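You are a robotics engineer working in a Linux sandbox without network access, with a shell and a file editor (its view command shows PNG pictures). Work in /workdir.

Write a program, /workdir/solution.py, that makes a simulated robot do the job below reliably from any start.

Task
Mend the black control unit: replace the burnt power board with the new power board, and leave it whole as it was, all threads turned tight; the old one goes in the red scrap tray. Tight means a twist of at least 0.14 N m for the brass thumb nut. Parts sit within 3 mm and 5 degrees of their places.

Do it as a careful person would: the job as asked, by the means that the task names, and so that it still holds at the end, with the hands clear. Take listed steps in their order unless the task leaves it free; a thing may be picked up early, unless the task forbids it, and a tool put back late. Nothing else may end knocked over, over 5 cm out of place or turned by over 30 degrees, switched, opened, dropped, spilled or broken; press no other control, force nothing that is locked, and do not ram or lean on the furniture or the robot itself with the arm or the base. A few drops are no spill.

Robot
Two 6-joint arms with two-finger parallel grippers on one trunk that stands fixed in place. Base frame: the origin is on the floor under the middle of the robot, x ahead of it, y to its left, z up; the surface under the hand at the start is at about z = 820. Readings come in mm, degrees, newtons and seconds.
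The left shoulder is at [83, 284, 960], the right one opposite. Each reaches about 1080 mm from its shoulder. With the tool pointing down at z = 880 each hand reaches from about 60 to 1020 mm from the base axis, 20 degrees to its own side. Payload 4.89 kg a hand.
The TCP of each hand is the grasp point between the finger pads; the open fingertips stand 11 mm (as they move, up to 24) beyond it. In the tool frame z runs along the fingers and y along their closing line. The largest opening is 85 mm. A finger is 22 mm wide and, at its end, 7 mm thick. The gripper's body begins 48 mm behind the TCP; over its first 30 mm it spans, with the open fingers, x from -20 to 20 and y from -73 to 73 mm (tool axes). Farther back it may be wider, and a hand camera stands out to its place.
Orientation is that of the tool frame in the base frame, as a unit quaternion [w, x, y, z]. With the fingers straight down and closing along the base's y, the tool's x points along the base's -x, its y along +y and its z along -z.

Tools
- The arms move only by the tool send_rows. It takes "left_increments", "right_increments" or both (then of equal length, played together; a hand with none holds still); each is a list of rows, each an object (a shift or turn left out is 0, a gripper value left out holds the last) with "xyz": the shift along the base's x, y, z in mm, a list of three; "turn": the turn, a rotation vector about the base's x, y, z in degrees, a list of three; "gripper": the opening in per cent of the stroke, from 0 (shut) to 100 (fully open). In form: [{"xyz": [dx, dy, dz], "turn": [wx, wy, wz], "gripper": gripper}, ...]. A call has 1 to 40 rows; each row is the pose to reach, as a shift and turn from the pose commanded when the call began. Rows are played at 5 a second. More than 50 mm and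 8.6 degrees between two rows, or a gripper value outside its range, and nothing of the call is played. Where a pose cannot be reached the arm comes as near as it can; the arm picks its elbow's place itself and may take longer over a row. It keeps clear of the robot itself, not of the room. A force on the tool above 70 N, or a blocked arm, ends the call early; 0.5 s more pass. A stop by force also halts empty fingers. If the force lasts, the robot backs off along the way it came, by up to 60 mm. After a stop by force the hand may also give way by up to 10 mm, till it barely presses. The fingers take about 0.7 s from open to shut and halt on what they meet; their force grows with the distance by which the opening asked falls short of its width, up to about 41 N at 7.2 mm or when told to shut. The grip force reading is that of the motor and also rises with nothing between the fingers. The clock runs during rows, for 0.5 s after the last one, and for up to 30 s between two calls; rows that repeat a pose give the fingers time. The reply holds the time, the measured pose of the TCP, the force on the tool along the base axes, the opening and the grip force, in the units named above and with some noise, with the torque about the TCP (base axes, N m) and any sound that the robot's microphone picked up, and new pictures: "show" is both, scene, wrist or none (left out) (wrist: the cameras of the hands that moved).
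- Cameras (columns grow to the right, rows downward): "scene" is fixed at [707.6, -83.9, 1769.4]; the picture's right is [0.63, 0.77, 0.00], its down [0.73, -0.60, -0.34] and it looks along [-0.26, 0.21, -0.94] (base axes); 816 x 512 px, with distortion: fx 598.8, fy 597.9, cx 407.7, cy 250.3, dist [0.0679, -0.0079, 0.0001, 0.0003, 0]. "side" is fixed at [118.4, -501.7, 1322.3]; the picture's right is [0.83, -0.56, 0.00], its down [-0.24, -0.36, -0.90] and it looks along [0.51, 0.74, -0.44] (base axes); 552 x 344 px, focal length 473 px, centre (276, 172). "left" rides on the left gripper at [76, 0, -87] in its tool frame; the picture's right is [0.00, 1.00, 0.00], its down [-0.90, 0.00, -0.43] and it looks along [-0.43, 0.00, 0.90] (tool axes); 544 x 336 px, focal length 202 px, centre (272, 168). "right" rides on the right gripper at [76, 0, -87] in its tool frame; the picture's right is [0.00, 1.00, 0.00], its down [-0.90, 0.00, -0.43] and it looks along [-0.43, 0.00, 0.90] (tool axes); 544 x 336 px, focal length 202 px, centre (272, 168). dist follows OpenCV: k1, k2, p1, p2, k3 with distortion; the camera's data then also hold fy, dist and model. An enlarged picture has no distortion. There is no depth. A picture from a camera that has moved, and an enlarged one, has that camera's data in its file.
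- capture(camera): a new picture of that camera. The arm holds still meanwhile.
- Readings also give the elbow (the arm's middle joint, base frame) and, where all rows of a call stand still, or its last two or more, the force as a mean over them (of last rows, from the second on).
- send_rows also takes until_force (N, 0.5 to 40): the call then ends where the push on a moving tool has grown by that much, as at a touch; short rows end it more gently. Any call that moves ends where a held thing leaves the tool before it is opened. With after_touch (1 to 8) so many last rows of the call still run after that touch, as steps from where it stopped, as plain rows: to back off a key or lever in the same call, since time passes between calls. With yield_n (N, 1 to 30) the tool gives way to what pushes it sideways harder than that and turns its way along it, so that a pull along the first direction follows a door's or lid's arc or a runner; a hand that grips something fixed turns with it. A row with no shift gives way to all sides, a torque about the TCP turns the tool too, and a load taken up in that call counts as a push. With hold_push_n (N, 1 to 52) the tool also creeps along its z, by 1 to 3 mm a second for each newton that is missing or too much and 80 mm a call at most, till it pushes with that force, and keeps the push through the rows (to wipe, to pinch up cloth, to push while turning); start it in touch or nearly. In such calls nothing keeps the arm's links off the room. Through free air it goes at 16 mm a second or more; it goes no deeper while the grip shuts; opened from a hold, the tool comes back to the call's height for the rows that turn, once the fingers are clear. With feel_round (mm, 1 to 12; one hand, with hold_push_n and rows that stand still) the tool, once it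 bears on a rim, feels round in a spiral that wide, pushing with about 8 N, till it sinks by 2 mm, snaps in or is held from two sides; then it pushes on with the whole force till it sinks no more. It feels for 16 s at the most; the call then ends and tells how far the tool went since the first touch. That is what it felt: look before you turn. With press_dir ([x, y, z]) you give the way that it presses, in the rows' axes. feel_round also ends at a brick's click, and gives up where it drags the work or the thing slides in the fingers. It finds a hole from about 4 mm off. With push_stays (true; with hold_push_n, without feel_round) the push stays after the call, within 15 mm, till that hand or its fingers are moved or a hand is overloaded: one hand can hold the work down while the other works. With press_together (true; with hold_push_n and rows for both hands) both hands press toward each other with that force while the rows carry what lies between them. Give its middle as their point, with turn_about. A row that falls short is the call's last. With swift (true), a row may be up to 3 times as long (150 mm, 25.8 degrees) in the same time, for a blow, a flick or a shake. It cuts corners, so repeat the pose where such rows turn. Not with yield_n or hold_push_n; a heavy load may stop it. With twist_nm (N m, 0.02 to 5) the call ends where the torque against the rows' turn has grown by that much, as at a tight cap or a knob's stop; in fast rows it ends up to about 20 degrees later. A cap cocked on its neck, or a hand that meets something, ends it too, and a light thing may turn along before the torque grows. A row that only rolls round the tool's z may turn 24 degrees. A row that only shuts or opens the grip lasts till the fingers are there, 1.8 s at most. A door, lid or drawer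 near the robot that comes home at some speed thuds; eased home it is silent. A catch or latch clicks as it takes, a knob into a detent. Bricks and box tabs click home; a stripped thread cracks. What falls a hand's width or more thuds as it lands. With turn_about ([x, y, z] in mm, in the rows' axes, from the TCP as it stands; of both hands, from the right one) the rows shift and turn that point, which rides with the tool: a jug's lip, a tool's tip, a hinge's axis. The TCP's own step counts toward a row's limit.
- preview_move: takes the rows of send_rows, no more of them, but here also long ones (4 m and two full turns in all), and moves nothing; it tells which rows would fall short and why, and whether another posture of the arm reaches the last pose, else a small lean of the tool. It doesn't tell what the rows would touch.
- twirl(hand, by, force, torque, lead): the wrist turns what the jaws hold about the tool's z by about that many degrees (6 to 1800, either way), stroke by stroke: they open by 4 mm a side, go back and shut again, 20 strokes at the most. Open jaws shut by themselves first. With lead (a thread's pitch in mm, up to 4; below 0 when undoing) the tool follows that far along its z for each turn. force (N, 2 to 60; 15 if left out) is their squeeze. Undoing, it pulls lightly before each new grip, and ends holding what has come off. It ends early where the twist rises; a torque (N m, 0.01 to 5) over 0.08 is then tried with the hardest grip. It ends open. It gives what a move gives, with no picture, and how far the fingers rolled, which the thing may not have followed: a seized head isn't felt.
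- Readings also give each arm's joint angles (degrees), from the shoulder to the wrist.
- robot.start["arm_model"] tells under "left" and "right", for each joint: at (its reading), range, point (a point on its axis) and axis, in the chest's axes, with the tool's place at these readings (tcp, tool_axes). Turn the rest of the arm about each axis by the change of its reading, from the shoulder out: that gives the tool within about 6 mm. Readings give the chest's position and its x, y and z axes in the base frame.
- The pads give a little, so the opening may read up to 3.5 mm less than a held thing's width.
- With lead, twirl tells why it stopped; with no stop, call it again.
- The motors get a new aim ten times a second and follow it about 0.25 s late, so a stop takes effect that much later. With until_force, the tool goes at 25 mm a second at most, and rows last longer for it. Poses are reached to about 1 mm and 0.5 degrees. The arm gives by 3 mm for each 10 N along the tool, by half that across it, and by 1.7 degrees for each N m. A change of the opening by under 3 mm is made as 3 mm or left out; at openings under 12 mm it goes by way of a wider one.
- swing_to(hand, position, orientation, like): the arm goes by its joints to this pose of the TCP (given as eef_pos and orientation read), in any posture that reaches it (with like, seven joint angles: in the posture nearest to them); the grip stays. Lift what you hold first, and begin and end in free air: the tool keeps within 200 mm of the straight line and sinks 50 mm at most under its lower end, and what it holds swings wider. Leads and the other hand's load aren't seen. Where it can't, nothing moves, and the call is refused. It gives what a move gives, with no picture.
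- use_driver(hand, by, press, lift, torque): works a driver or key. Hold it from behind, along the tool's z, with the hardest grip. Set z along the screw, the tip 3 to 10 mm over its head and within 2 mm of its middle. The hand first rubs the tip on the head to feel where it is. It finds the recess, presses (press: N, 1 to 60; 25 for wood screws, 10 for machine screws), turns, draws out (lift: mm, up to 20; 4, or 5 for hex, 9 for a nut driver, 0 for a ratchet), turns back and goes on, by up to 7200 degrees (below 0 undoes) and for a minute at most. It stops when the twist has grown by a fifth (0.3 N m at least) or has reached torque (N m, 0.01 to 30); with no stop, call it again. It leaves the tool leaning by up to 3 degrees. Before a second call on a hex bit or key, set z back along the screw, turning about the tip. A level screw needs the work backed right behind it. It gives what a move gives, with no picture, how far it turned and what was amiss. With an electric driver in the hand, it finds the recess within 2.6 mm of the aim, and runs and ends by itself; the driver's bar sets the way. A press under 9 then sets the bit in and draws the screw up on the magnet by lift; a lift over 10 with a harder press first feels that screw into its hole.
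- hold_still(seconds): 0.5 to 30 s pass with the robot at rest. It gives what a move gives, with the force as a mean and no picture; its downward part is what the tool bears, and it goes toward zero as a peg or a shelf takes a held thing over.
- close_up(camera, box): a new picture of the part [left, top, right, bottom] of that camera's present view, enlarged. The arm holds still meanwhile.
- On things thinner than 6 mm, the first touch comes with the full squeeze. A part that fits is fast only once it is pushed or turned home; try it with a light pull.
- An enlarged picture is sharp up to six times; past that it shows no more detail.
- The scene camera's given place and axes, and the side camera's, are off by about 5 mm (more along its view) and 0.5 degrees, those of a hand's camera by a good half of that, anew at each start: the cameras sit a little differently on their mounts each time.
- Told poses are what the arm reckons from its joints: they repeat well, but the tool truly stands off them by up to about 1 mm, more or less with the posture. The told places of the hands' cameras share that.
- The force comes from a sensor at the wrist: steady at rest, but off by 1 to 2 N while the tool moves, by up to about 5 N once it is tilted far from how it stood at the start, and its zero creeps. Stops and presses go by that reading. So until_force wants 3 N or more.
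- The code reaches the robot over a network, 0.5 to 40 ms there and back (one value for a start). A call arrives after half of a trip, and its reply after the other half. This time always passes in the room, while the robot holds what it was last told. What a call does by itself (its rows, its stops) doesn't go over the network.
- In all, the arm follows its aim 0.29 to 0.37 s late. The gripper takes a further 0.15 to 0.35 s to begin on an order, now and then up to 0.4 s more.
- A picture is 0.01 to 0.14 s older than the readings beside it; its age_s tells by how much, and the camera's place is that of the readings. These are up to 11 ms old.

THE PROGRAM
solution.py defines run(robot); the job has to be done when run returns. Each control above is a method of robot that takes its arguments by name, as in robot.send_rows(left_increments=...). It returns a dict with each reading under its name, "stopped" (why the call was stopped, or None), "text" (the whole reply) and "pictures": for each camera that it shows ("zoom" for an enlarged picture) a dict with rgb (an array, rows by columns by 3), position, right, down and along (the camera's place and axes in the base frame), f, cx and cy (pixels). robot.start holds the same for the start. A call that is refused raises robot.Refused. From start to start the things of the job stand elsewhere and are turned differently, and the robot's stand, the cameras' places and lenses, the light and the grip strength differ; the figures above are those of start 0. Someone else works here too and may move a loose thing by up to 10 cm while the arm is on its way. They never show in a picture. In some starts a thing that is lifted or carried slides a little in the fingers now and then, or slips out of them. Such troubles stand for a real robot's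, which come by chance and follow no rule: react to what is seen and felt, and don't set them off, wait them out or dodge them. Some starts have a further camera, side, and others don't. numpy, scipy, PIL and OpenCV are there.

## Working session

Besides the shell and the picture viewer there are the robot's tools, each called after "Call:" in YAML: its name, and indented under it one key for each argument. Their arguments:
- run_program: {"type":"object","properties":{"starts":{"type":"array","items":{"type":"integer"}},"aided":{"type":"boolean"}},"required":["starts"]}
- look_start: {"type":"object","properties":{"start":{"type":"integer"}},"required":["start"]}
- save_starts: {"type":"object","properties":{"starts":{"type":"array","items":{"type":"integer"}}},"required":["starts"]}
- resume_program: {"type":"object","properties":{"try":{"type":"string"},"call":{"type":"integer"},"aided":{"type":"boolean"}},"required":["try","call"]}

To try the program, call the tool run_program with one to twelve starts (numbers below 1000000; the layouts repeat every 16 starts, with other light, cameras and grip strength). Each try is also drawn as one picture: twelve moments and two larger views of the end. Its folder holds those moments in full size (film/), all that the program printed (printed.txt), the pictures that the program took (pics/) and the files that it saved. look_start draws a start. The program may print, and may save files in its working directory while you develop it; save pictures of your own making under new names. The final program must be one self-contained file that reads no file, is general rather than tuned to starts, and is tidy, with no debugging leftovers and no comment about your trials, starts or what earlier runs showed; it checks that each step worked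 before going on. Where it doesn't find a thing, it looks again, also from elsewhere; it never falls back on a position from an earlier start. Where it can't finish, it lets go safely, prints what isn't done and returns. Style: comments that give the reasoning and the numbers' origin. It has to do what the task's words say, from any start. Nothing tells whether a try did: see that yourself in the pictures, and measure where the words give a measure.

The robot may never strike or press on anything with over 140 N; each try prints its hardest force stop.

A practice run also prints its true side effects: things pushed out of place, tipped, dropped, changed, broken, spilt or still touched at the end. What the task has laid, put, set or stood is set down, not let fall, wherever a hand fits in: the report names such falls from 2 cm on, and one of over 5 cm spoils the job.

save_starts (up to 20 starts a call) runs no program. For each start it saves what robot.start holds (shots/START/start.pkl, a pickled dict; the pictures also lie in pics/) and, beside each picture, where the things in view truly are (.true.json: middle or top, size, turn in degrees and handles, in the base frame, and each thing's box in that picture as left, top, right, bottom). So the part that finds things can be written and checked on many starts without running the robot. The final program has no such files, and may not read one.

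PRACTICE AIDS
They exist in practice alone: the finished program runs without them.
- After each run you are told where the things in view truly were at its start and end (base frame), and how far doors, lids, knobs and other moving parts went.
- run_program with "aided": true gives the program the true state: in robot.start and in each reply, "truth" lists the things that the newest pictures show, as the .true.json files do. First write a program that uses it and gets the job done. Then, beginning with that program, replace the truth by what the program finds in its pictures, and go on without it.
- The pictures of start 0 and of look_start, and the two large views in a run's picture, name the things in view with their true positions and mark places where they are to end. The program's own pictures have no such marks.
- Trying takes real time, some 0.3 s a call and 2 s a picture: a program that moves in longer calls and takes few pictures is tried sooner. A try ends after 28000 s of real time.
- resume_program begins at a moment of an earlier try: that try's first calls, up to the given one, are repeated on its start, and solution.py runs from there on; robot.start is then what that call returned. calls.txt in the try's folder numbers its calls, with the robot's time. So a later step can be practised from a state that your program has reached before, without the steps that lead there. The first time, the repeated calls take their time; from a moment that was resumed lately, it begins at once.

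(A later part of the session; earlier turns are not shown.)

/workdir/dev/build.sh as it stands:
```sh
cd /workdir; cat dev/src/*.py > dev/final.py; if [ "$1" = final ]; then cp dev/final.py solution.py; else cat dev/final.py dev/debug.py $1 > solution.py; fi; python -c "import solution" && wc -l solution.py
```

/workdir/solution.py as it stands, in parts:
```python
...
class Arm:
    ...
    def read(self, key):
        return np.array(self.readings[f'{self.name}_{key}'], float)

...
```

```bash
cd /workdir/dev; cat src/50_eyes.py
```

```text
# ----------------------------------------------------------------------------
# Keeping track of the things on the bench.
# ----------------------------------------------------------------------------

CELL = 3.0              # of the chart of bare table
LEVEL_SLACK = (5, 5, 0.2, 0.05, 0.05, 5)    # a part that lies flat on a known support
ROUGH_SLACK = (5, 5, 4, 0.5, 0.5, 5)        # the same, with the stated errors of a camera's pose
FREE_SLACK = (5, 5, 6, 5, 5, 5)             # one that may lie on anything
HELD_SLACK = (2, 1.5, 4, 1, 3, 1)           # the pads let a part slide and tip only in their plane


@dataclass(eq=False)
class Thing:
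    name: str
    shape: Shape
    seat: np.ndarray = None     # its place in the case
    mounted: bool = False       # whether it sits there
    at: np.ndarray = None       # its pose where it last rested
    berth: np.ndarray = None    # a place on the table that is kept free for it


class Bench:
    """The robot, the things of the job and the ways to find them."""

    def __init__(self, robot):
        self.robot = robot
        readings = dict(robot.start)
        self.arms = {name: Arm(robot, name, readings) for name in ('right', 'left')}
        self.hand, self.helper = self.arms.values()     # the one that works, the one that holds
        self.fixed_cameras = [name for name in ('scene', 'side') if name in robot.start['pictures']]
        self.case = Thing('control unit', UNIT)
        self.tray = Thing('scrap tray', TRAY)
        self.new = Thing('new power board', POWER, POWER_SEAT)
        self.burnt = Thing('burnt power board', BURNT, POWER_SEAT, True)
        self.logic = Thing('logic board', LOGIC, LOGIC_SEAT, True)
        self.lid = Thing('lid', LID, LID_SEAT, True)
        self.nuts = [Thing(f'{which} thumb nut', NUT, seat, True)
                     for which, seat in zip(('first', 'second'), NUT_SEATS)]
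        self.things = [self.case, self.tray, self.new, self.burnt, self.logic, self.lid, *self.nuts]
        self.grid = level_grid((700, -120), 630, TABLE, CELL)
        self.bare = np.zeros(self.grid.shape[:2], bool)     # table with at most those things on it
        self.specks = np.zeros_like(self.bare)              # where small things of other jobs may lie

    def note(self, thing, T):
        """Record a thing's pose; the parts in the case go with it."""
        thing.at = T
        for part in self.things:
            if thing is self.case and part.mounted:
                part.at = T @ part.seat

    def surroundings(self, thing):
        """The blocks of all the job's other things."""
        return [block for other in self.things if other is not thing and other.at is not None
                for block in placed(other.shape.body, other.at)]

    def idle(self, arm):
        """The other arm."""
        return self.helper if arm is self.hand else self.hand

    def rise(self, arm):
        if is_low(arm):
            arm.move(hover(arm.aim), step=25)

    def rest(self, arm):
        if apart(arm.aim, arm.home)[0] > 10:
            self.rise(arm)
            arm.move(arm.home)

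    def travel(self, arm, T, opening=None, step=45.0):
        """Bring a hand over T, above all things, with the other arm out of the way."""
        self.rest(self.idle(arm))
        self.rise(arm)
        arm.move(hover(T), opening, step)

    def view(self, camera, shape=None, T=None, box=None):
        """A new picture of all that a camera sees, of a box of it, or of a part at T if that is in view."""
        frame = View(self.robot.start['pictures'][camera])
        if camera in self.arms:
            arm = self.arms[camera]
            frame.told, frame.mount = arm.tool @ arm.lens, arm.mount
        size = np.array(frame.rgb.shape[1::-1])
        box = box or (0, 0, *size)
        if shape:
            x, y = np.add(shape.half, 12)
            corners = list(itertools.product((-x, x), (-y, y), (shape.face, shape.height)))
            uv = frame.project(apply(T, corners))[0]
            middle = (uv.min(axis=0) + uv.max(axis=0)) / 2
            if not frame.holds(middle):
                return None
            half = np.maximum(uv.max(axis=0) - middle, size / 12)    # sharp up to six times
            box = (*np.maximum(middle - half, 0), *np.minimum(middle + half, size))
        reply = self.robot.close_up(camera=camera, box=[int(edge) for edge in box])
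        return View(reply['pictures']['zoom'], frame.mount)

    def is_twin(self, view, thing, T):
        """Whether what a picture shows at T is the other nut, or the other power board."""
        for pair in (self.nuts, (self.new, self.burnt)):
            poses = [T] + [other.at for other in pair if other is not thing and other.at is not None]
            if thing in pair and len(poses) > 1:
                uv, pixel = view.project([apply(P, UP * thing.shape.face) for P in poses])
                return norm(uv[1] - uv[0]) * pixel[0] < 1.5 * thing.shape.half[1]
        return False

    def confirm(self, camera, thing, guess=None, sure=0.5):
        """Look closely for a thing at a guess, or where it was; if it is there, note its pose.

        Fingers and tall parts may hide up to half of its edges. The case and the tray stand flat;
        a part that does not fit well as it was guessed may lie aslant, and a nut any way up.
        """
        guess = thing.at if guess is None else guess
        view = self.view(camera, thing.shape, guess)
        if view is None:
            return False
        level = LEVEL_SLACK if camera in self.arms and self.arms[camera].calibrated else ROUGH_SLACK
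        tries = [(level, sure)] if thing.shape.tall else [(level, sure + 0.1), (FREE_SLACK, sure)]
        if thing.shape is NUT:
            tries = tries[:1] if tilt_of(guess) < TUMBLED else []
        for slack, least in tries:
            T, score = fit([view], thing.shape, guess, slack, 6)
            if slack is FREE_SLACK and score < 0.7 and tilt_of(inv(guess) @ T) > 4:     # it may slant yet more
                T, score = max((T, score), fit([view], thing.shape, T, slack, 6), key=lambda found: found[1])
            if thing.shape in (POWER, BURNT):
                other, other_score = fit([view], thing.shape, T @ HALF_TURN, slack, 3)
                if other_score > score + 0.05:
                    T, score = other, other_score
            if score > least:
                self.note(thing, slid(guess, T) if slack is level else T)
                return True
        T = fit_outline([view], guess) if thing.shape is NUT else None
        if T is None or self.is_twin(view, thing, T):
            return False
        self.note(thing, T)
        return True

    def sight(self, camera, thing, radius):
        """Seek a thing in a camera's whole view, within radius of where it was."""
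        view = self.view(camera)
        middle, heights = (700, 0), [TABLE]
        if thing.at is not None:
            middle = thing.at[:2, 3]
            if not thing.shape.tall:    # a fallen part may lie on another, in the case or on top of it
                heights += [TABLE + 25, TABLE + 50]
        guesses = sum((seek(view, thing.shape, middle, radius, z) for z in heights), [])
        guesses.sort(key=lambda guess: -guess[0])
        for guess in [T for _, T in guesses if not self.is_twin(view, thing, T)][:4]:
            # Only the lid's label tells from afar which way round a thing lies;
            # the others are taken to have turned by less than a quarter.
            if thing.at is not None and thing.shape not in (LID, UNIT, NUT) and apart(guess, thing.at)[1] > 90:
                guess = guess @ HALF_TURN
            if self.confirm(camera, thing, guess):
                return True
        return False

    def lookout(self, place, turn, height=210, arms=None):
        """An arm and its pose high over a place, or as near to that as one reaches."""
        point = np.r_[place[:2], TABLE + height]
        for back, arm in itertools.product(range(0, 900, 10), arms or self.arms.values()):
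            way = (arm.base + (400, 0, 0) - point) * (1, 1, 0)
            T = arm.upright(point + back * way / norm(way), turn)
            if arm.reaches(T):
                return arm, T
        raise Setback('no camera gets over the place')

    def overlook(self, thing):
        """A lookout on a thing; where the hand stops short, its camera is turned to the far side."""
        arm, T = self.lookout(thing.at[:, 3], 0, 160)
        if norm((T - thing.at)[:2, 3]) > 25:
            return self.lookout(thing.at[:, 3], 160)
        return arm, T

    def circle(self, place, turns, height):
        """Bring a hand's camera to one side of a place after another; yields the camera."""
        for turn in turns:
            arm, T = self.lookout(place, turn, height)
            self.travel(arm, T, OPEN)
            yield arm.name

    def search(self, thing):
        """Seek a thing with every camera and from several places."""
        places = [(550, -200), (800, -150), (750, 100), (450, 50)]
        if thing.at is not None:
            places.insert(0, thing.at[:2, 3])
        for place in places:
            if any(self.sight(camera, thing, 500) for camera in self.fixed_cameras):
                return
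            if any(self.sight(camera, thing, 400) for camera in self.circle(place, (0, 110, -110), 210)):
                return
            for arm in self.arms.values():
                self.rest(arm)
        raise Setback(f'the {thing.name} is nowhere to be seen')

    def find(self, thing, vantage=None):
        """Make sure of a thing's pose from close by; vantage gives the arm and its pose for that.

        Things may have been moved or have fallen, so this ends only when the thing is seen
        where the hand was sent for it, if need be from another side than the hidden one.
        """
        for _ in range(5):
            arm, T = vantage() if vantage else self.overlook(thing)
            self.travel(arm, T, OPEN)
            expected = thing.at
            seen = self.confirm(arm.name, thing) or self.sight(arm.name, thing, 130)
            if not seen and not any(self.confirm(camera, thing)
                                    for camera in self.circle(expected[:, 3], (-120, 0, 120), 150)):
                self.search(thing)
                continue
            distance, angle = apart(expected, thing.at)
            if thing.shape is NUT:      # its turn about its axis does not show, and its lean only roughly
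                angle = tilt_of(inv(expected) @ thing.at) / 2
            if distance < 12 and angle < 12:
                if not seen:
                    self.travel(arm, T, OPEN)
                return
        raise Setback(f'the {thing.name} cannot be seen clearly')

    def survey(self):
        """Find the things of the job and chart the bare table round the unit."""
        self.rest(self.helper)
        for thing in (self.case, self.new, self.tray):
            self.search(thing)
            self.bare |= self.footprint(thing, 10)
        self.find(self.case)
        self.chart()

    def chart(self):
        """Table is bare where any view shows it so, for the others may be hidden there.

        But the cameras' errors shift a thing such as a fuse by its own width from view
        to view, so whatever is smaller than 40 mm square counts wherever it was seen.
        """
        views = []
        # The second place is on the working hand's side, where it reaches most of the table.
        for aside, turn in ((0, -120), (0, 0), (0, 120), (-200, 120), (-200, 0), (-200, -120)):
            self.travel(*self.lookout(self.case.at[:2, 3] + (0, aside), turn, arms=[self.hand]), OPEN)
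            views.append(self.view(self.hand.name))
        for view in (*views, self.view('scene')):
            bare = bare_table(view, self.grid)
            self.bare |= bare
            self.specks |= islands(bare, (40 / CELL) ** 2)
        self.bare = self.bare & ~self.specks | self.footprint(self.case, 10)    # 10 mm take in its shadow

    def calibrate(self):
        """Find how the working hand's camera really sits.

        Only its true mount makes the unit stand at one place from all sides and heights.
        """
        hand, case = self.hand, self.case
        self.find(case, lambda: self.lookout(case.at[:, 3], -120, arms=[hand]))
        views = []
        for height, turn in ((210, -120), (210, 0), (210, 120), (TRANSIT, 120), (TRANSIT, 0), (TRANSIT, -120)):
            self.travel(*self.lookout(case.at[:, 3], turn, height, [hand]))
            views.append(self.view(hand.name, UNIT, case.at))
        views = [view for view in views if view]
        T, score = fit(views, UNIT, case.at, LEVEL_SLACK, 8, calibrate=True)
        if score < 0.6:
            raise Setback('the hand camera could not be calibrated')
        hand.mount, hand.calibrated = views[0].mount, True
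        self.note(case, slid(case.at, T))

    def footprint(self, thing, margin=0, T=None):
        """The points of the chart that a thing covers."""
        local = apply(inv(levelled(thing.at if T is None else T)), self.grid)[..., :2]
        return np.all(abs(local) < np.add(thing.shape.half, thing.shape.margin) + margin, axis=-1)

    def at_points(self, chart, points):
        cells = np.rint((points[..., 1::-1] - self.grid[0, 0, 1::-1]) / CELL).astype(int)
        return chart[tuple(np.moveaxis(np.clip(cells, 0, len(chart) - 1), -1, 0))]

    def dips(self, balls, case):
        """How far each ball dips into the 100 mm that unknown things may stand up beside the case."""
        beside = norm(balls[..., :2] - case[:2, 3], axis=-1) > 110
        unknown = self.at_points(distance_transform_edt(self.bare, CELL), balls) < balls[..., 3]
        return np.maximum(TABLE + 100 + balls[..., 3] - balls[..., 2], 0) * (beside & unknown)

    def spots(self, thing, arms, reach=REACH, cost=0.0):
        """Poses on bare table for a thing that the arms reach, place by place from the unit outward."""
        free = self.bare.copy()
        for other in self.things:
            T = other.berth if other.mounted else other.at
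            if other is not thing and T is not None:
                free &= ~self.footprint(other, T=T)
        x, y = np.add(thing.shape.half, thing.shape.margin)
        room = distance_transform_edt(free, CELL)
        if thing.shape is NUT:      # off its own end of the unit, so that its way does not cross the lid
            cost = cost + norm(self.grid - apply(self.case.at, 2 * thing.seat[:3, 3]), axis=-1)
        else:                       # a place well away from edges and clutter is worth a longer way
            cost = cost + norm(self.grid - self.case.at[:3, 3], axis=-1) - 1.5 * np.minimum(room, 90)
        for arm in arms:
            cost[norm(self.grid[..., :2] - arm.base[:2], axis=-1) > reach] = np.inf
        probes = [(*xy, 0) for xy in itertools.product(np.linspace(-x, x, 13), np.linspace(-y, y, 8))]
        # The wider margin keeps a neighbour's edge from being taken for the thing's own.
        for margin in (20, 10, 5):
            left = np.where(room > y + margin, cost, np.inf)
            while np.isfinite(left.min()):
                point = self.grid[np.unravel_index(left.argmin(), left.shape)]
                left[norm(self.grid - point, axis=-1) < 14] = np.inf
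                poses = [flat(*point, yaw) for yaw in range(0, 360, 15)]
                clear = self.at_points(room, np.array([apply(T, probes) for T in poses])).min(axis=1) > margin
                if clear.any():
                    yield list(itertools.compress(poses, clear))
```

```bash
cd /workdir/dev; cat src/60_handling.py src/65_holding.py
```

```text
# ----------------------------------------------------------------------------
# Picking up, carrying and putting down.
# ----------------------------------------------------------------------------

ATTEMPTS = 8            # at any one step
PLAY = 11.5             # by how much the open fingers stand wider than a part
SAG = 8.0               # how far a part can slide down in the fingers and still be held


def grip_pose(shape, turn=0.0, lean=0.0):
    """The tool's pose in the frame of a part that it holds.

    It leans about the fingers' closing line, through the middle of their last 22 mm, and
    rises by what their corners then dip; a positive lean brings the camera up.
    """
    height = shape.grip_z - 13 + 5 * abs(np.sin(np.radians(lean)))
    return flat(0, 0, height, turn) @ pose(turn=(0, lean, 0)) @ pose((0, 0, 13)) @ DOWN


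def play_for(thing):
    """Beside a nut on its stud, the lid's fins leave the fingers less play."""
    return 7.0 if thing.shape is NUT and thing.mounted else PLAY


@dataclass
class Plan:
    arm: Arm
    grip: np.ndarray
    goal: np.ndarray


@dataclass
class Load:
    """A thing in the fingers."""
    arm: Arm
    thing: Thing
    grip: np.ndarray            # the tool's pose in its frame
    width: float                # between the pads
    seeming: np.ndarray = None  # the grip as the hand's camera showed it


class Handling(Bench):

    def __init__(self, robot):
        super().__init__(robot)
        self.load = None
        self.stray = None       # a part that got away and has yet to be seen to
        self.missed = []        # poses at which a grip or a hold did not come about

    def misses(self, T):
        """How often the fingers have not got round a thing at about this place and turn."""
        return sum(apart(T, P)[0] < 12 and abs(T[:3, 1] @ P[:3, 1]) > 0.9 for P in self.missed)

    def nut_room(self, nut, poses):
        """How well the fingers at each of the poses get round a nut, up to 6 for the best.

        Where the table is not known to be bare, there may be something that is not of the job.
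        """
        depth = distance_transform_edt(self.bare, CELL) - distance_transform_edt(~self.bare, CELL)
        others, merits = self.surroundings(nut), []
        for T in poses:
            room = clearance(apply(T, pads(NUT.grip_width + play_for(nut))), others).min()
            charted = self.at_points(depth, apply(T, [(0, -20, FINGERTIP), (0, 20, FINGERTIP)])).min()
            merits.append(np.clip(room, 0, 4) + np.clip(charted / 4, -2, 2) - 5 * self.misses(T))
        return np.array(merits)

    def grips(self, thing, start, lean):
        """The ways to take a thing that lies at start."""
        if thing.shape is not NUT:
            return [grip_pose(thing.shape, turn, lean) for turn in (0, 180)]
        # A nut that has fallen may stand right beside something; the pads still cover it 6 mm off centre.
        turns, asides = np.mgrid[0:360:15, -6:7:6].reshape(2, -1)
        level, faults = start, abs(asides) / 6
        if tilt_of(start) > TUMBLED:    # it is taken lower, and best along or across its axis
            level, faults = lifted(support(start)[0], -4), faults + abs(np.sin(np.radians(2 * turns)))
        poses = [level @ grip_pose(NUT, turn, lean) @ pose((aside, 0, 0)) for turn, aside in zip(turns, asides)]
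        merits = self.nut_room(thing, poses) - faults
        return [inv(start) @ T for T in itertools.compress(poses, merits > merits.max() - 0.5)]

    def route(self, arm, start, grips, goals):
        """Of the grips and goals that an arm reaches, the pair with the least rolling, or None."""
        options = []
        now = arm.split(arm.aim)[5]
        for grip, goal in itertools.product(grips, goals):
            first, last = arm.split(start @ grip)[5], arm.split(goal @ grip)[5]
            cost = abs(first - now) + abs(last - first) + 10 * max(0, abs(last) - 150, abs(first) - 150)
            options.append((cost, Plan(arm, grip, goal)))
        for _, plan in sorted(options, key=lambda option: option[0])[:30]:
            if arm.reaches(plan.goal @ plan.grip, hover(plan.goal @ plan.grip)):
                return plan
        return None

    def plan(self, thing, start, goals, exact=False):
        """How to bring a thing from start to one of the goals, or None.

        Exact work is done upright by the calibrated hand. Otherwise a far place is reached
        by the other arm or by leaning: up to 25 degrees with the camera low, beyond which
        it would no longer clear the unit, and up to 30 between the studs.
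        """
        leans = [0] if exact else [0, 12, -12, 20, -20, 25, -25, 30]
        if not exact and (thing is self.case or norm((start - self.case.at)[:2, 3]) > 60):
            leans.append(40)
        for lean, arm in itertools.product(leans, [self.hand] if exact else self.arms.values()):
            grips = [grip for grip in self.grips(thing, start, lean)
                     if arm.reaches(start @ grip, hover(start @ grip))]
            plan = self.route(arm, start, grips, goals)
            if plan:
                return plan
        return None

    def seats(self, thing):
        """The poses in which a part may sit in the case."""
        turns = range(0, 360, 15) if thing.shape is NUT else [0]
        return [self.case.at @ thing.seat @ flat(0, 0, 0, turn) for turn in turns]

    def parking(self, thing, then=None, exact=True):
        """A plan that takes a thing to bare table, from where it can go on: to then, or to its seat."""
        load = self.load
        if then is None and thing.shape not in (NUT, UNIT):
            then = self.seats(thing)
        if exact:
            spots = self.spots(thing, [self.hand, load.arm] if load else [self.hand])
        else:       # to be handed over; a lean of 25 degrees adds 100 mm of reach
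            spots = self.spots(thing, self.arms.values(), REACH + 100)
        now = load.arm.aim @ inv(load.grip) if load else thing.at
        lie = tipped(support(now)[1]) if thing.shape is NUT and tilt_of(now) > TUMBLED else np.eye(4)
        for goals in spots:
            goals = [goal @ lie for goal in goals if then is None or self.plan(thing, goal, then, exact)]
            plan = self.route(load.arm, now, [load.grip], goals) if load else self.plan(thing, now, goals)
            if plan:
                return plan
        raise Setback(f'there is no bare place within reach for the {thing.name}')

    def straddle(self, arm, thing, T):
        """Lower the open fingers round a thing that has just been found."""
        shape = thing.shape
        crosswise = abs((inv(thing.at) @ T)[1, 1]) > 0.5 or shape is NUT
        # From here the fingertips are still over the thing's top.
        above = lifted(T, 22) if tilt_of(thing.at) > TUMBLED else pose(18 * thing.at[:3, 2]) @ T
        arm.move(hover(above), (shape.grip_width if crosswise else shape.grip_length) + play_for(thing))
        arm.zero = arm.read('force')[2]
        blocked = arm.aim[2, 3] > above[2, 3] + 3 and arm.feel(above, 0)
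        if not blocked and arm.feel(T, 8):
            arm.move(lifted(arm.tool, 1.5))
        # Fingers that were stopped by a board's face or a neighbour may still be deep enough.
        if apart(arm.tool, T)[0] > shape.height + FINGERTIP - shape.grip_z - 5:
            self.missed.append(T)
            self.stray = None if thing.mounted else thing
            raise Setback(f'something was in the way of the fingers at the {thing.name}')

    def grasp(self, arm, thing, grip):
        """Take hold of a thing that has just been found."""
        self.straddle(arm, thing, thing.at @ grip)
        load = self.clasp(arm, thing, thing.at)
        if load.seeming is not None and self.slide(load.grip, load.seeming) > 4.5:
            load.grip = load.seeming    # it did not lie as it seemed to

    def clasp(self, arm, thing, T):
        """Shut the fingers on a thing at T, which they centre, and note how it looks in them."""
        arm.set_fingers(0)
        arm.emptied = None
        grip = inv(T) @ arm.tool
        grip = grip @ pose((0, apply(inv(grip), UP * thing.shape.height / 2)[1], 0))
        self.load = Load(arm, thing, grip, thing.shape.grip_width)
        self.check_hold()
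        self.load.seeming = self.seeming_grip(self.load.grip)
        return self.load

    def check_hold(self):
        """Taken another way round, a part is 4 mm narrower or 8 wider; the reading may be 3.5 mm less."""
        arm, thing, grip = self.load.arm, self.load.thing, self.load.grip
        if not -8 < arm.read('gripper_width') - self.load.width < 11:
            self.load, self.stray = None, thing
            T = (arm.tool if arm.emptied is None else arm.emptied) @ inv(grip)
            if norm((T - thing.at)[:2, 3]) > 15:
                self.note(thing, flat(*T[:2, 3], TABLE, yaw_of(T)))
            raise Setback(f'the {thing.name} is not in the fingers')

    def draw(self, height=6.0):
        """Raise the held part a little; tells if it has come free, and else lowers it again.

        Even at full stretch, the arm pulls with over 1 N for each mm that it is held back.
        A board that lies aslant is tipped up to 6 degrees further, which frees it if it is wedged.
        """
        arm, thing, start = self.load.arm, self.load.thing, self.load.arm.aim
        middle, slant = thing.at[:3, 3], np.cross(UP, thing.at[:3, 2])
        slant *= 6 / max(norm(slant), 0.2) * (thing.shape is not NUT and tilt_of(thing.at) < 60)
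        shares = [*np.arange(1.5, height, 1.5) / height, 1, 1, 1]
        reply = arm.play([(pose(middle + UP * height * s, slant * s) @ pose(-middle) @ start, None)
                          for s in shares], until_force=25)
        if 'force' in (reply['stopped'] or '') or arm.zero - arm.read('force')[2] > thing.shape.pull:
            arm.move(start)
            return False
        thing.mounted = False
        self.check_hold()
        return True

    def lift(self):
        """Take the held part straight up, slowly while studs or pins still guide it."""
        arm, thing = self.load.arm, self.load.thing
        if not self.draw():
            thing.mounted = self.sits(thing, 6)     # then its thread or plug holds it
            self.load, self.stray = None, None if thing.mounted else thing
            raise Setback(f'the {thing.name} does not come free')
        arm.move(lifted(arm.aim, np.clip(TABLE + TRANSIT - arm.aim[2, 3], 0, 30)), step=6)
        self.check_hold()
        self.rise(arm)
        self.check_hold()

    def seeming_grip(self, guess):
        """The grip on the held part as the hand's camera shows it, or None."""
        arm, shape = self.load.arm, self.load.thing.shape
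        view = self.view(arm.name, shape, arm.tool @ inv(guess))
        tool = view.told @ inv(arm.lens)
        # The slack is given in the tool's axes.
        slack = np.r_[abs(guess[:3, :3]) @ HELD_SLACK[:3], abs(guess[:3, :3]) @ HELD_SLACK[3:]]
        fits = []
        for reach in (4, 10):
            fits.append(fit([view], shape, tool @ inv(guess), slack, reach))
            if fits[-1][1] > 0.55:
                break
        T, score = max(fits, key=lambda found: found[1])
        # The fingers hide up to a third of a part; against the black case, only the lid's label shows.
        return inv(T) @ tool if score > (0.3 if shape is LID else 0.5) else None

    def slide(self, before, now):
        """How far the held part shifts across the camera's line of sight from one grip to another."""
        top = (0, 0, self.load.thing.shape.face)
        shift = apply(inv(now), top) - apply(inv(before), top)
        sight = apply(inv(before), top) - self.load.arm.lens[:3, 3]
        return norm(np.cross(shift, sight)) / norm(sight)

    def carry(self, goal):
        """Bring the held part over goal, and follow it if it has slid in the fingers.

        This close, the camera is off by 1 to 2 mm, more than a part is known to from
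        its pick. So only the change in the picture since then counts.
        """
        load = self.load
        self.travel(load.arm, goal @ load.grip, step=30)
        self.check_hold()
        before, least = (load.grip, 3.0) if load.seeming is None else (load.seeming, 1.0)
        now = self.seeming_grip(before)
        if now is not None and (self.slide(before, now) > least or apart(before, now)[1] > 5):
            load.grip, load.seeming = now @ inv(before) @ load.grip, now

    def height_over(self, goal):
        return (self.load.arm.tool @ inv(self.load.grip) - goal)[2, 3]

    def lower(self, goal, entry, exact=False):
        """Lower the held part onto goal, slowly from entry mm over it; returns how high it stopped."""
        arm, T = self.load.arm, goal @ self.load.grip
        start = lifted(T, min(entry + 5, TABLE + TRANSIT - T[2, 3]))
        arm.move(hover(T))
        if arm.aim[2, 3] < start[2, 3] + 1 or not arm.feel(start, 0):
            if exact:
                arm.settle(start)
            arm.feel(lifted(T, -6), entry + 11)
        self.check_hold()
        return self.height_over(goal)

    def release(self, T):
        """Let go of the held part, which rests at T."""
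        arm, thing = self.load.arm, self.load.thing
        arm.set_fingers(arm.read('gripper_width') + play_for(thing))
        self.load = None
        self.note(thing, T)
        self.rise(arm)

    def set_down(self, goal):
        """Set the held part down on the table or in the tray, and see where it has come to rest."""
        arm, thing = self.load.arm, self.load.thing
        self.carry(goal)
        # A part that the camera could not follow may hang lower than is thought.
        if not -4 < self.lower(goal, 7) < SAG + 3 * (self.load.seeming is None):
            self.bare &= ~self.footprint(thing, T=goal)
            raise Setback(f'the {thing.name} did not come down on its place')
        self.release(goal)
        self.find(thing, lambda: (arm, arm.aim))

    def park(self):
        self.set_down(self.parking(self.load.thing).goal)

    def fetch(self, thing, planner):
        """Find a thing, plan its way and pick it up; returns its goal."""
        plans = []

        def vantage():
            if tilt_of(thing.at) > TUMBLED and thing is not self.stray:
                self.stray = thing
                raise Setback(f'the {thing.name} has tipped over')
            plans.append(planner())
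            return plans[-1].arm, thing.at @ plans[-1].grip

        self.find(thing, vantage)
        self.grasp(plans[-1].arm, thing, plans[-1].grip)
        self.lift()
        return plans[-1].goal

    def take(self, thing, goals, exact):
        """Pick a thing up so that it can be brought to one of the goals; returns that goal.

        If no single grip serves both places, it is first set down nearer.
        """
        for _ in range(4):
            goal = self.fetch(thing, lambda: self.plan(thing, thing.at, goals, exact)
                              or self.parking(thing, goals, exact))
            if any(goal is wanted for wanted in goals):
                return goal
            self.set_down(goal)
        raise Setback(f'the {thing.name} cannot be brought to its place')

    def sits(self, thing, within=3.0):
        """Whether a part was last seen in its seat or, a nut, on the start of its thread.

        A board or the lid may have dragged the case along, so it is mainly their height that tells.
        """
        if thing.seat is None:
            return False
        T = inv(self.case.at @ thing.seat) @ thing.at
        if thing.shape is NUT:
            return norm(T[:2, 3]) < within and T[2, 3] < NUT_REST + 4 and tilt_of(T) < TUMBLED
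        return max(norm(T[:2, 3]) / 2, abs(T[2, 3]) + 1, norm(turn_of(T))) < within

    def let_go(self, *arms):
        """Raise hands off whatever they touch; only a loose part stays in the fingers."""
        if self.load and self.load.thing.mounted:
            self.load = None
        for arm in filter(is_low, arms):
            if not (self.load and self.load.arm is arm):
                arm.set_fingers(min(arm.read('gripper_width') + 7, OPEN))
            self.rise(arm)


# ----------------------------------------------------------------------------
# Holding the case down. It weighs 5 N and slides easily: the logic board's plug
# would lift it, and a nut would spin it from about 0.1 N m on.
# ----------------------------------------------------------------------------

# Dips to be tried in turn: those that only the beaker would meet, the bowl too, and any.
CLUTTER = (range(25), range(25, 50), range(50, 100))


@dataclass
class Hold:
    arm: Arm
    at: np.ndarray
    opening: float
    balls: np.ndarray
    clutter: int        # how far the arm dips into the 100 mm that unknown things may stand up
    way: list = None    # poses that lead there from the arm's home


class Holding(Recovery):

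    def holds(self, arm, poses, opening, case):
        """Those of the poses that an arm reaches while it stays above tray and parts (22 mm)."""
        poses = list(filter(arm.reaches, poses))
        balls = np.reshape([arm.balls(T, opening) for T in poses], (-1, len(arm.balls(arm.home, 0)), 4))
        return [Hold(arm, T, opening, some, int(dips.max()))
                for T, some, dips in zip(poses, balls, self.dips(balls, case))
                if np.all(some[:, 2] - some[:, 3] > TABLE + 27)]

    def way_to(self, hold, waiting):
        """Poses that lead from an arm's home to its hold, past the other arm's balls, or None."""
        arm, T = hold.arm, hold.at
        near = lifted(T @ pose((0, 0, -70)), 25)
        behind = T[:3, 2] * (-1, -1, 0) / norm(T[:2, 2])
        aside = np.array([0, -arm.side, 0])
        # To pass under or round the other arm's wrist, the hand may have to come in from farther off.
        for shift in ([], [120 * behind], [240 * behind], [120 * aside], [240 * aside]):
            way = [pose(xyz) @ near for xyz in shift] + [near, lifted(T, 10)]
            path = [P for ends in zip([arm.home] + way, way) for P in arm.path(*ends)]
            if all(arm.reaches(P) and gap(arm.balls(P, hold.opening), waiting) > ELBOW_ROOM
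                   for P in reversed(path)):
                return way
        return None

    def best_hold(self, holds, busy, waiting):
        """The first of the holds that clear the clutter and the other arm best, or None.

        That arm's balls are those that it sweeps at work, and those while it waits for the hold.
        Holds much like one that was missed come last.
        """
        options = []
        for hold in holds:
            space, misses = gap(hold.balls, busy), sum(apart(hold.at, T)[1] < 35 for T in self.missed)
            if space > ELBOW_ROOM:
                options.append(((misses, round((hold.clutter - min(space, 25)) / 5)), hold))
        for _, hold in sorted(options, key=lambda option: option[0])[:20]:
            hold.way = self.way_to(hold, waiting)
            if hold.way:
                return hold
        return None

    def rim_hold(self, case):
        """The arm and grip that draw the logic board out, and the hold that goes with them, or None.

        The other hand comes in along the case, leaning by 50 degrees, and rests a fingertip
        on either long rim: an opening of 74 mm puts the pads' middles over them.
        """
        for clutter, (arm, other), turn, end in itertools.product(
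                CLUTTER, itertools.permutations(self.arms.values()), (180, 90, 270), (0, 180)):
            grip = grip_pose(LOGIC, end + turn)
            T = case @ LOGIC_SEAT @ grip
            rest = case @ flat(0, 0, 0, end) @ pose((-48, 0, RIM + 19), (0, -50, 0)) @ DOWN
            if arm.reaches(T, hover(T)):
                holds = self.holds(other, [rest, rest @ HALF_TURN], 74, case)
                balls = arm.balls(T, 18)
                hold = self.best_hold([hold for hold in holds if hold.clutter in clutter], balls, balls)
                if hold:
                    return arm, grip, hold
        return None

    def lid_hold(self, case, seat):
        """The range that the wrist can turn a nut through, and the hold that goes with it, or None.

        The shut fingers press on the flat of the lid between its fins and its edge, best
        far from the nut. Their lowest corner lies about 9 mm off the middle of their end.
        """
        poses = []
        toward_nut = case if seat[0, 3] > 0 else case @ HALF_TURN
        for x, lean, swing, roll in itertools.product(
                (-48, -20, 5), (40, 50), sorted(range(-150, 151, 15), key=abs), (90, -90, 0, 180)):
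            end = flat(x, np.copysign(26, -swing), LID_TOP + 9 * np.sin(np.radians(lean)), swing)
            poses.append(toward_nut @ end @ pose(turn=(0, -lean, 0)) @ flat(0, 0, FINGERTIP, roll) @ DOWN)
        holds = self.holds(self.helper, poses, 0, case)
        point = apply(case @ seat, (0, 0, NUT.grip_z))
        # Long strokes save time, but keeping out of the clutter comes first.
        for clutter, span in itertools.product(CLUTTER, (2 * WRIST_TURN, 220, 110)):
            for low in np.arange(-WRIST_TURN, WRIST_TURN - span + 1, 55):
                work = [self.hand.upright(point, turn) for turn in np.linspace(low, low + span, int(span / 15))]
                work += [hover(T) for T in work]
                if self.hand.reaches(*work):
                    busy = np.concatenate([self.hand.balls(T, 28) for T in work])
                    waiting = self.hand.balls(hover(self.hand.upright(point, low + span / 2)), 28)
                    hold = self.best_hold([hold for hold in holds if hold.clutter in clutter], busy, waiting)
                    if hold:
                        return low, low + span, hold
        return None

    @contextmanager
    def holding(self, hold):
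        """Keep the case pressed down with about 15 N."""
        arm, passed = hold.arm, []
        self.missed.append(hold.at)
        try:
            for T in hold.way[:-1]:
                passed.append(T)
                arm.move(T, hold.opening)
            passed.append(hold.way[-1])
            zero = arm.read('force')[2]
            if (arm.feel(hold.way[-1], 0, 6) or not arm.feel(lifted(hold.at, -8), 18)
                    or arm.tool[2, 3] > hold.at[2, 3] + 5):
                raise Setback('the second hand did not meet the case where it should')
            for _ in range(4):
                missing = 15 - (arm.read('force')[2] - zero)
                if missing > 2:     # the arm gives by about 0.3 mm a newton
                    arm.play([(lifted(arm.aim, -0.3 * missing * share), None) for share in (0.5, 1, 1)])
            self.missed.pop()
            yield
        finally:
            for T in reversed(passed):
                arm.move(T, step=5 if T is hold.way[-1] else 45)
            self.rest(arm)
```

```bash
cd /workdir; sh dev/build.sh final; python -m pyflakes solution.py 2>&1 | head; python - <<'E'
import re,ast,collections
s=open('/workdir/solution.py').read(); t=ast.parse(s)
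words=collections.Counter(re.findall(r'[A-Za-z_]\w*',s))
names=set()
for n in ast.walk(t):
    if isinstance(n,(ast.FunctionDef,ast.ClassDef)): names.add(n.name)
    if isinstance(n,ast.Name) and isinstance(n.ctx,ast.Store): names.add(n.id)
    if isinstance(n,ast.alias): names.add(n.asname or n.name)
    if isinstance(n,ast.arg): names.add(n.arg)
print('used once:',[n for n in names if words[n]==1])
print('longest',max(map(len,s.splitlines())))
E
grep -n -i -E "trial|debug|earlier run|start [0-9]|LOG\(|open\(|truth" solution.py; cp solution.py dev/final_v31.py
```

```text
2304 solution.py
python3.13: No module named pyflakes
used once: []
longest 112
306:            r, g, b = np.moveaxis(np.log(cv2.GaussianBlur(rgb, (0, 0), 0.7) + 8), -1, 0)
388:    level = np.einsum('nkc,nc->nk', np.log(colour + 8), cue)
552:    grey = np.log(view.rgb.mean(axis=-1) + 8)
```

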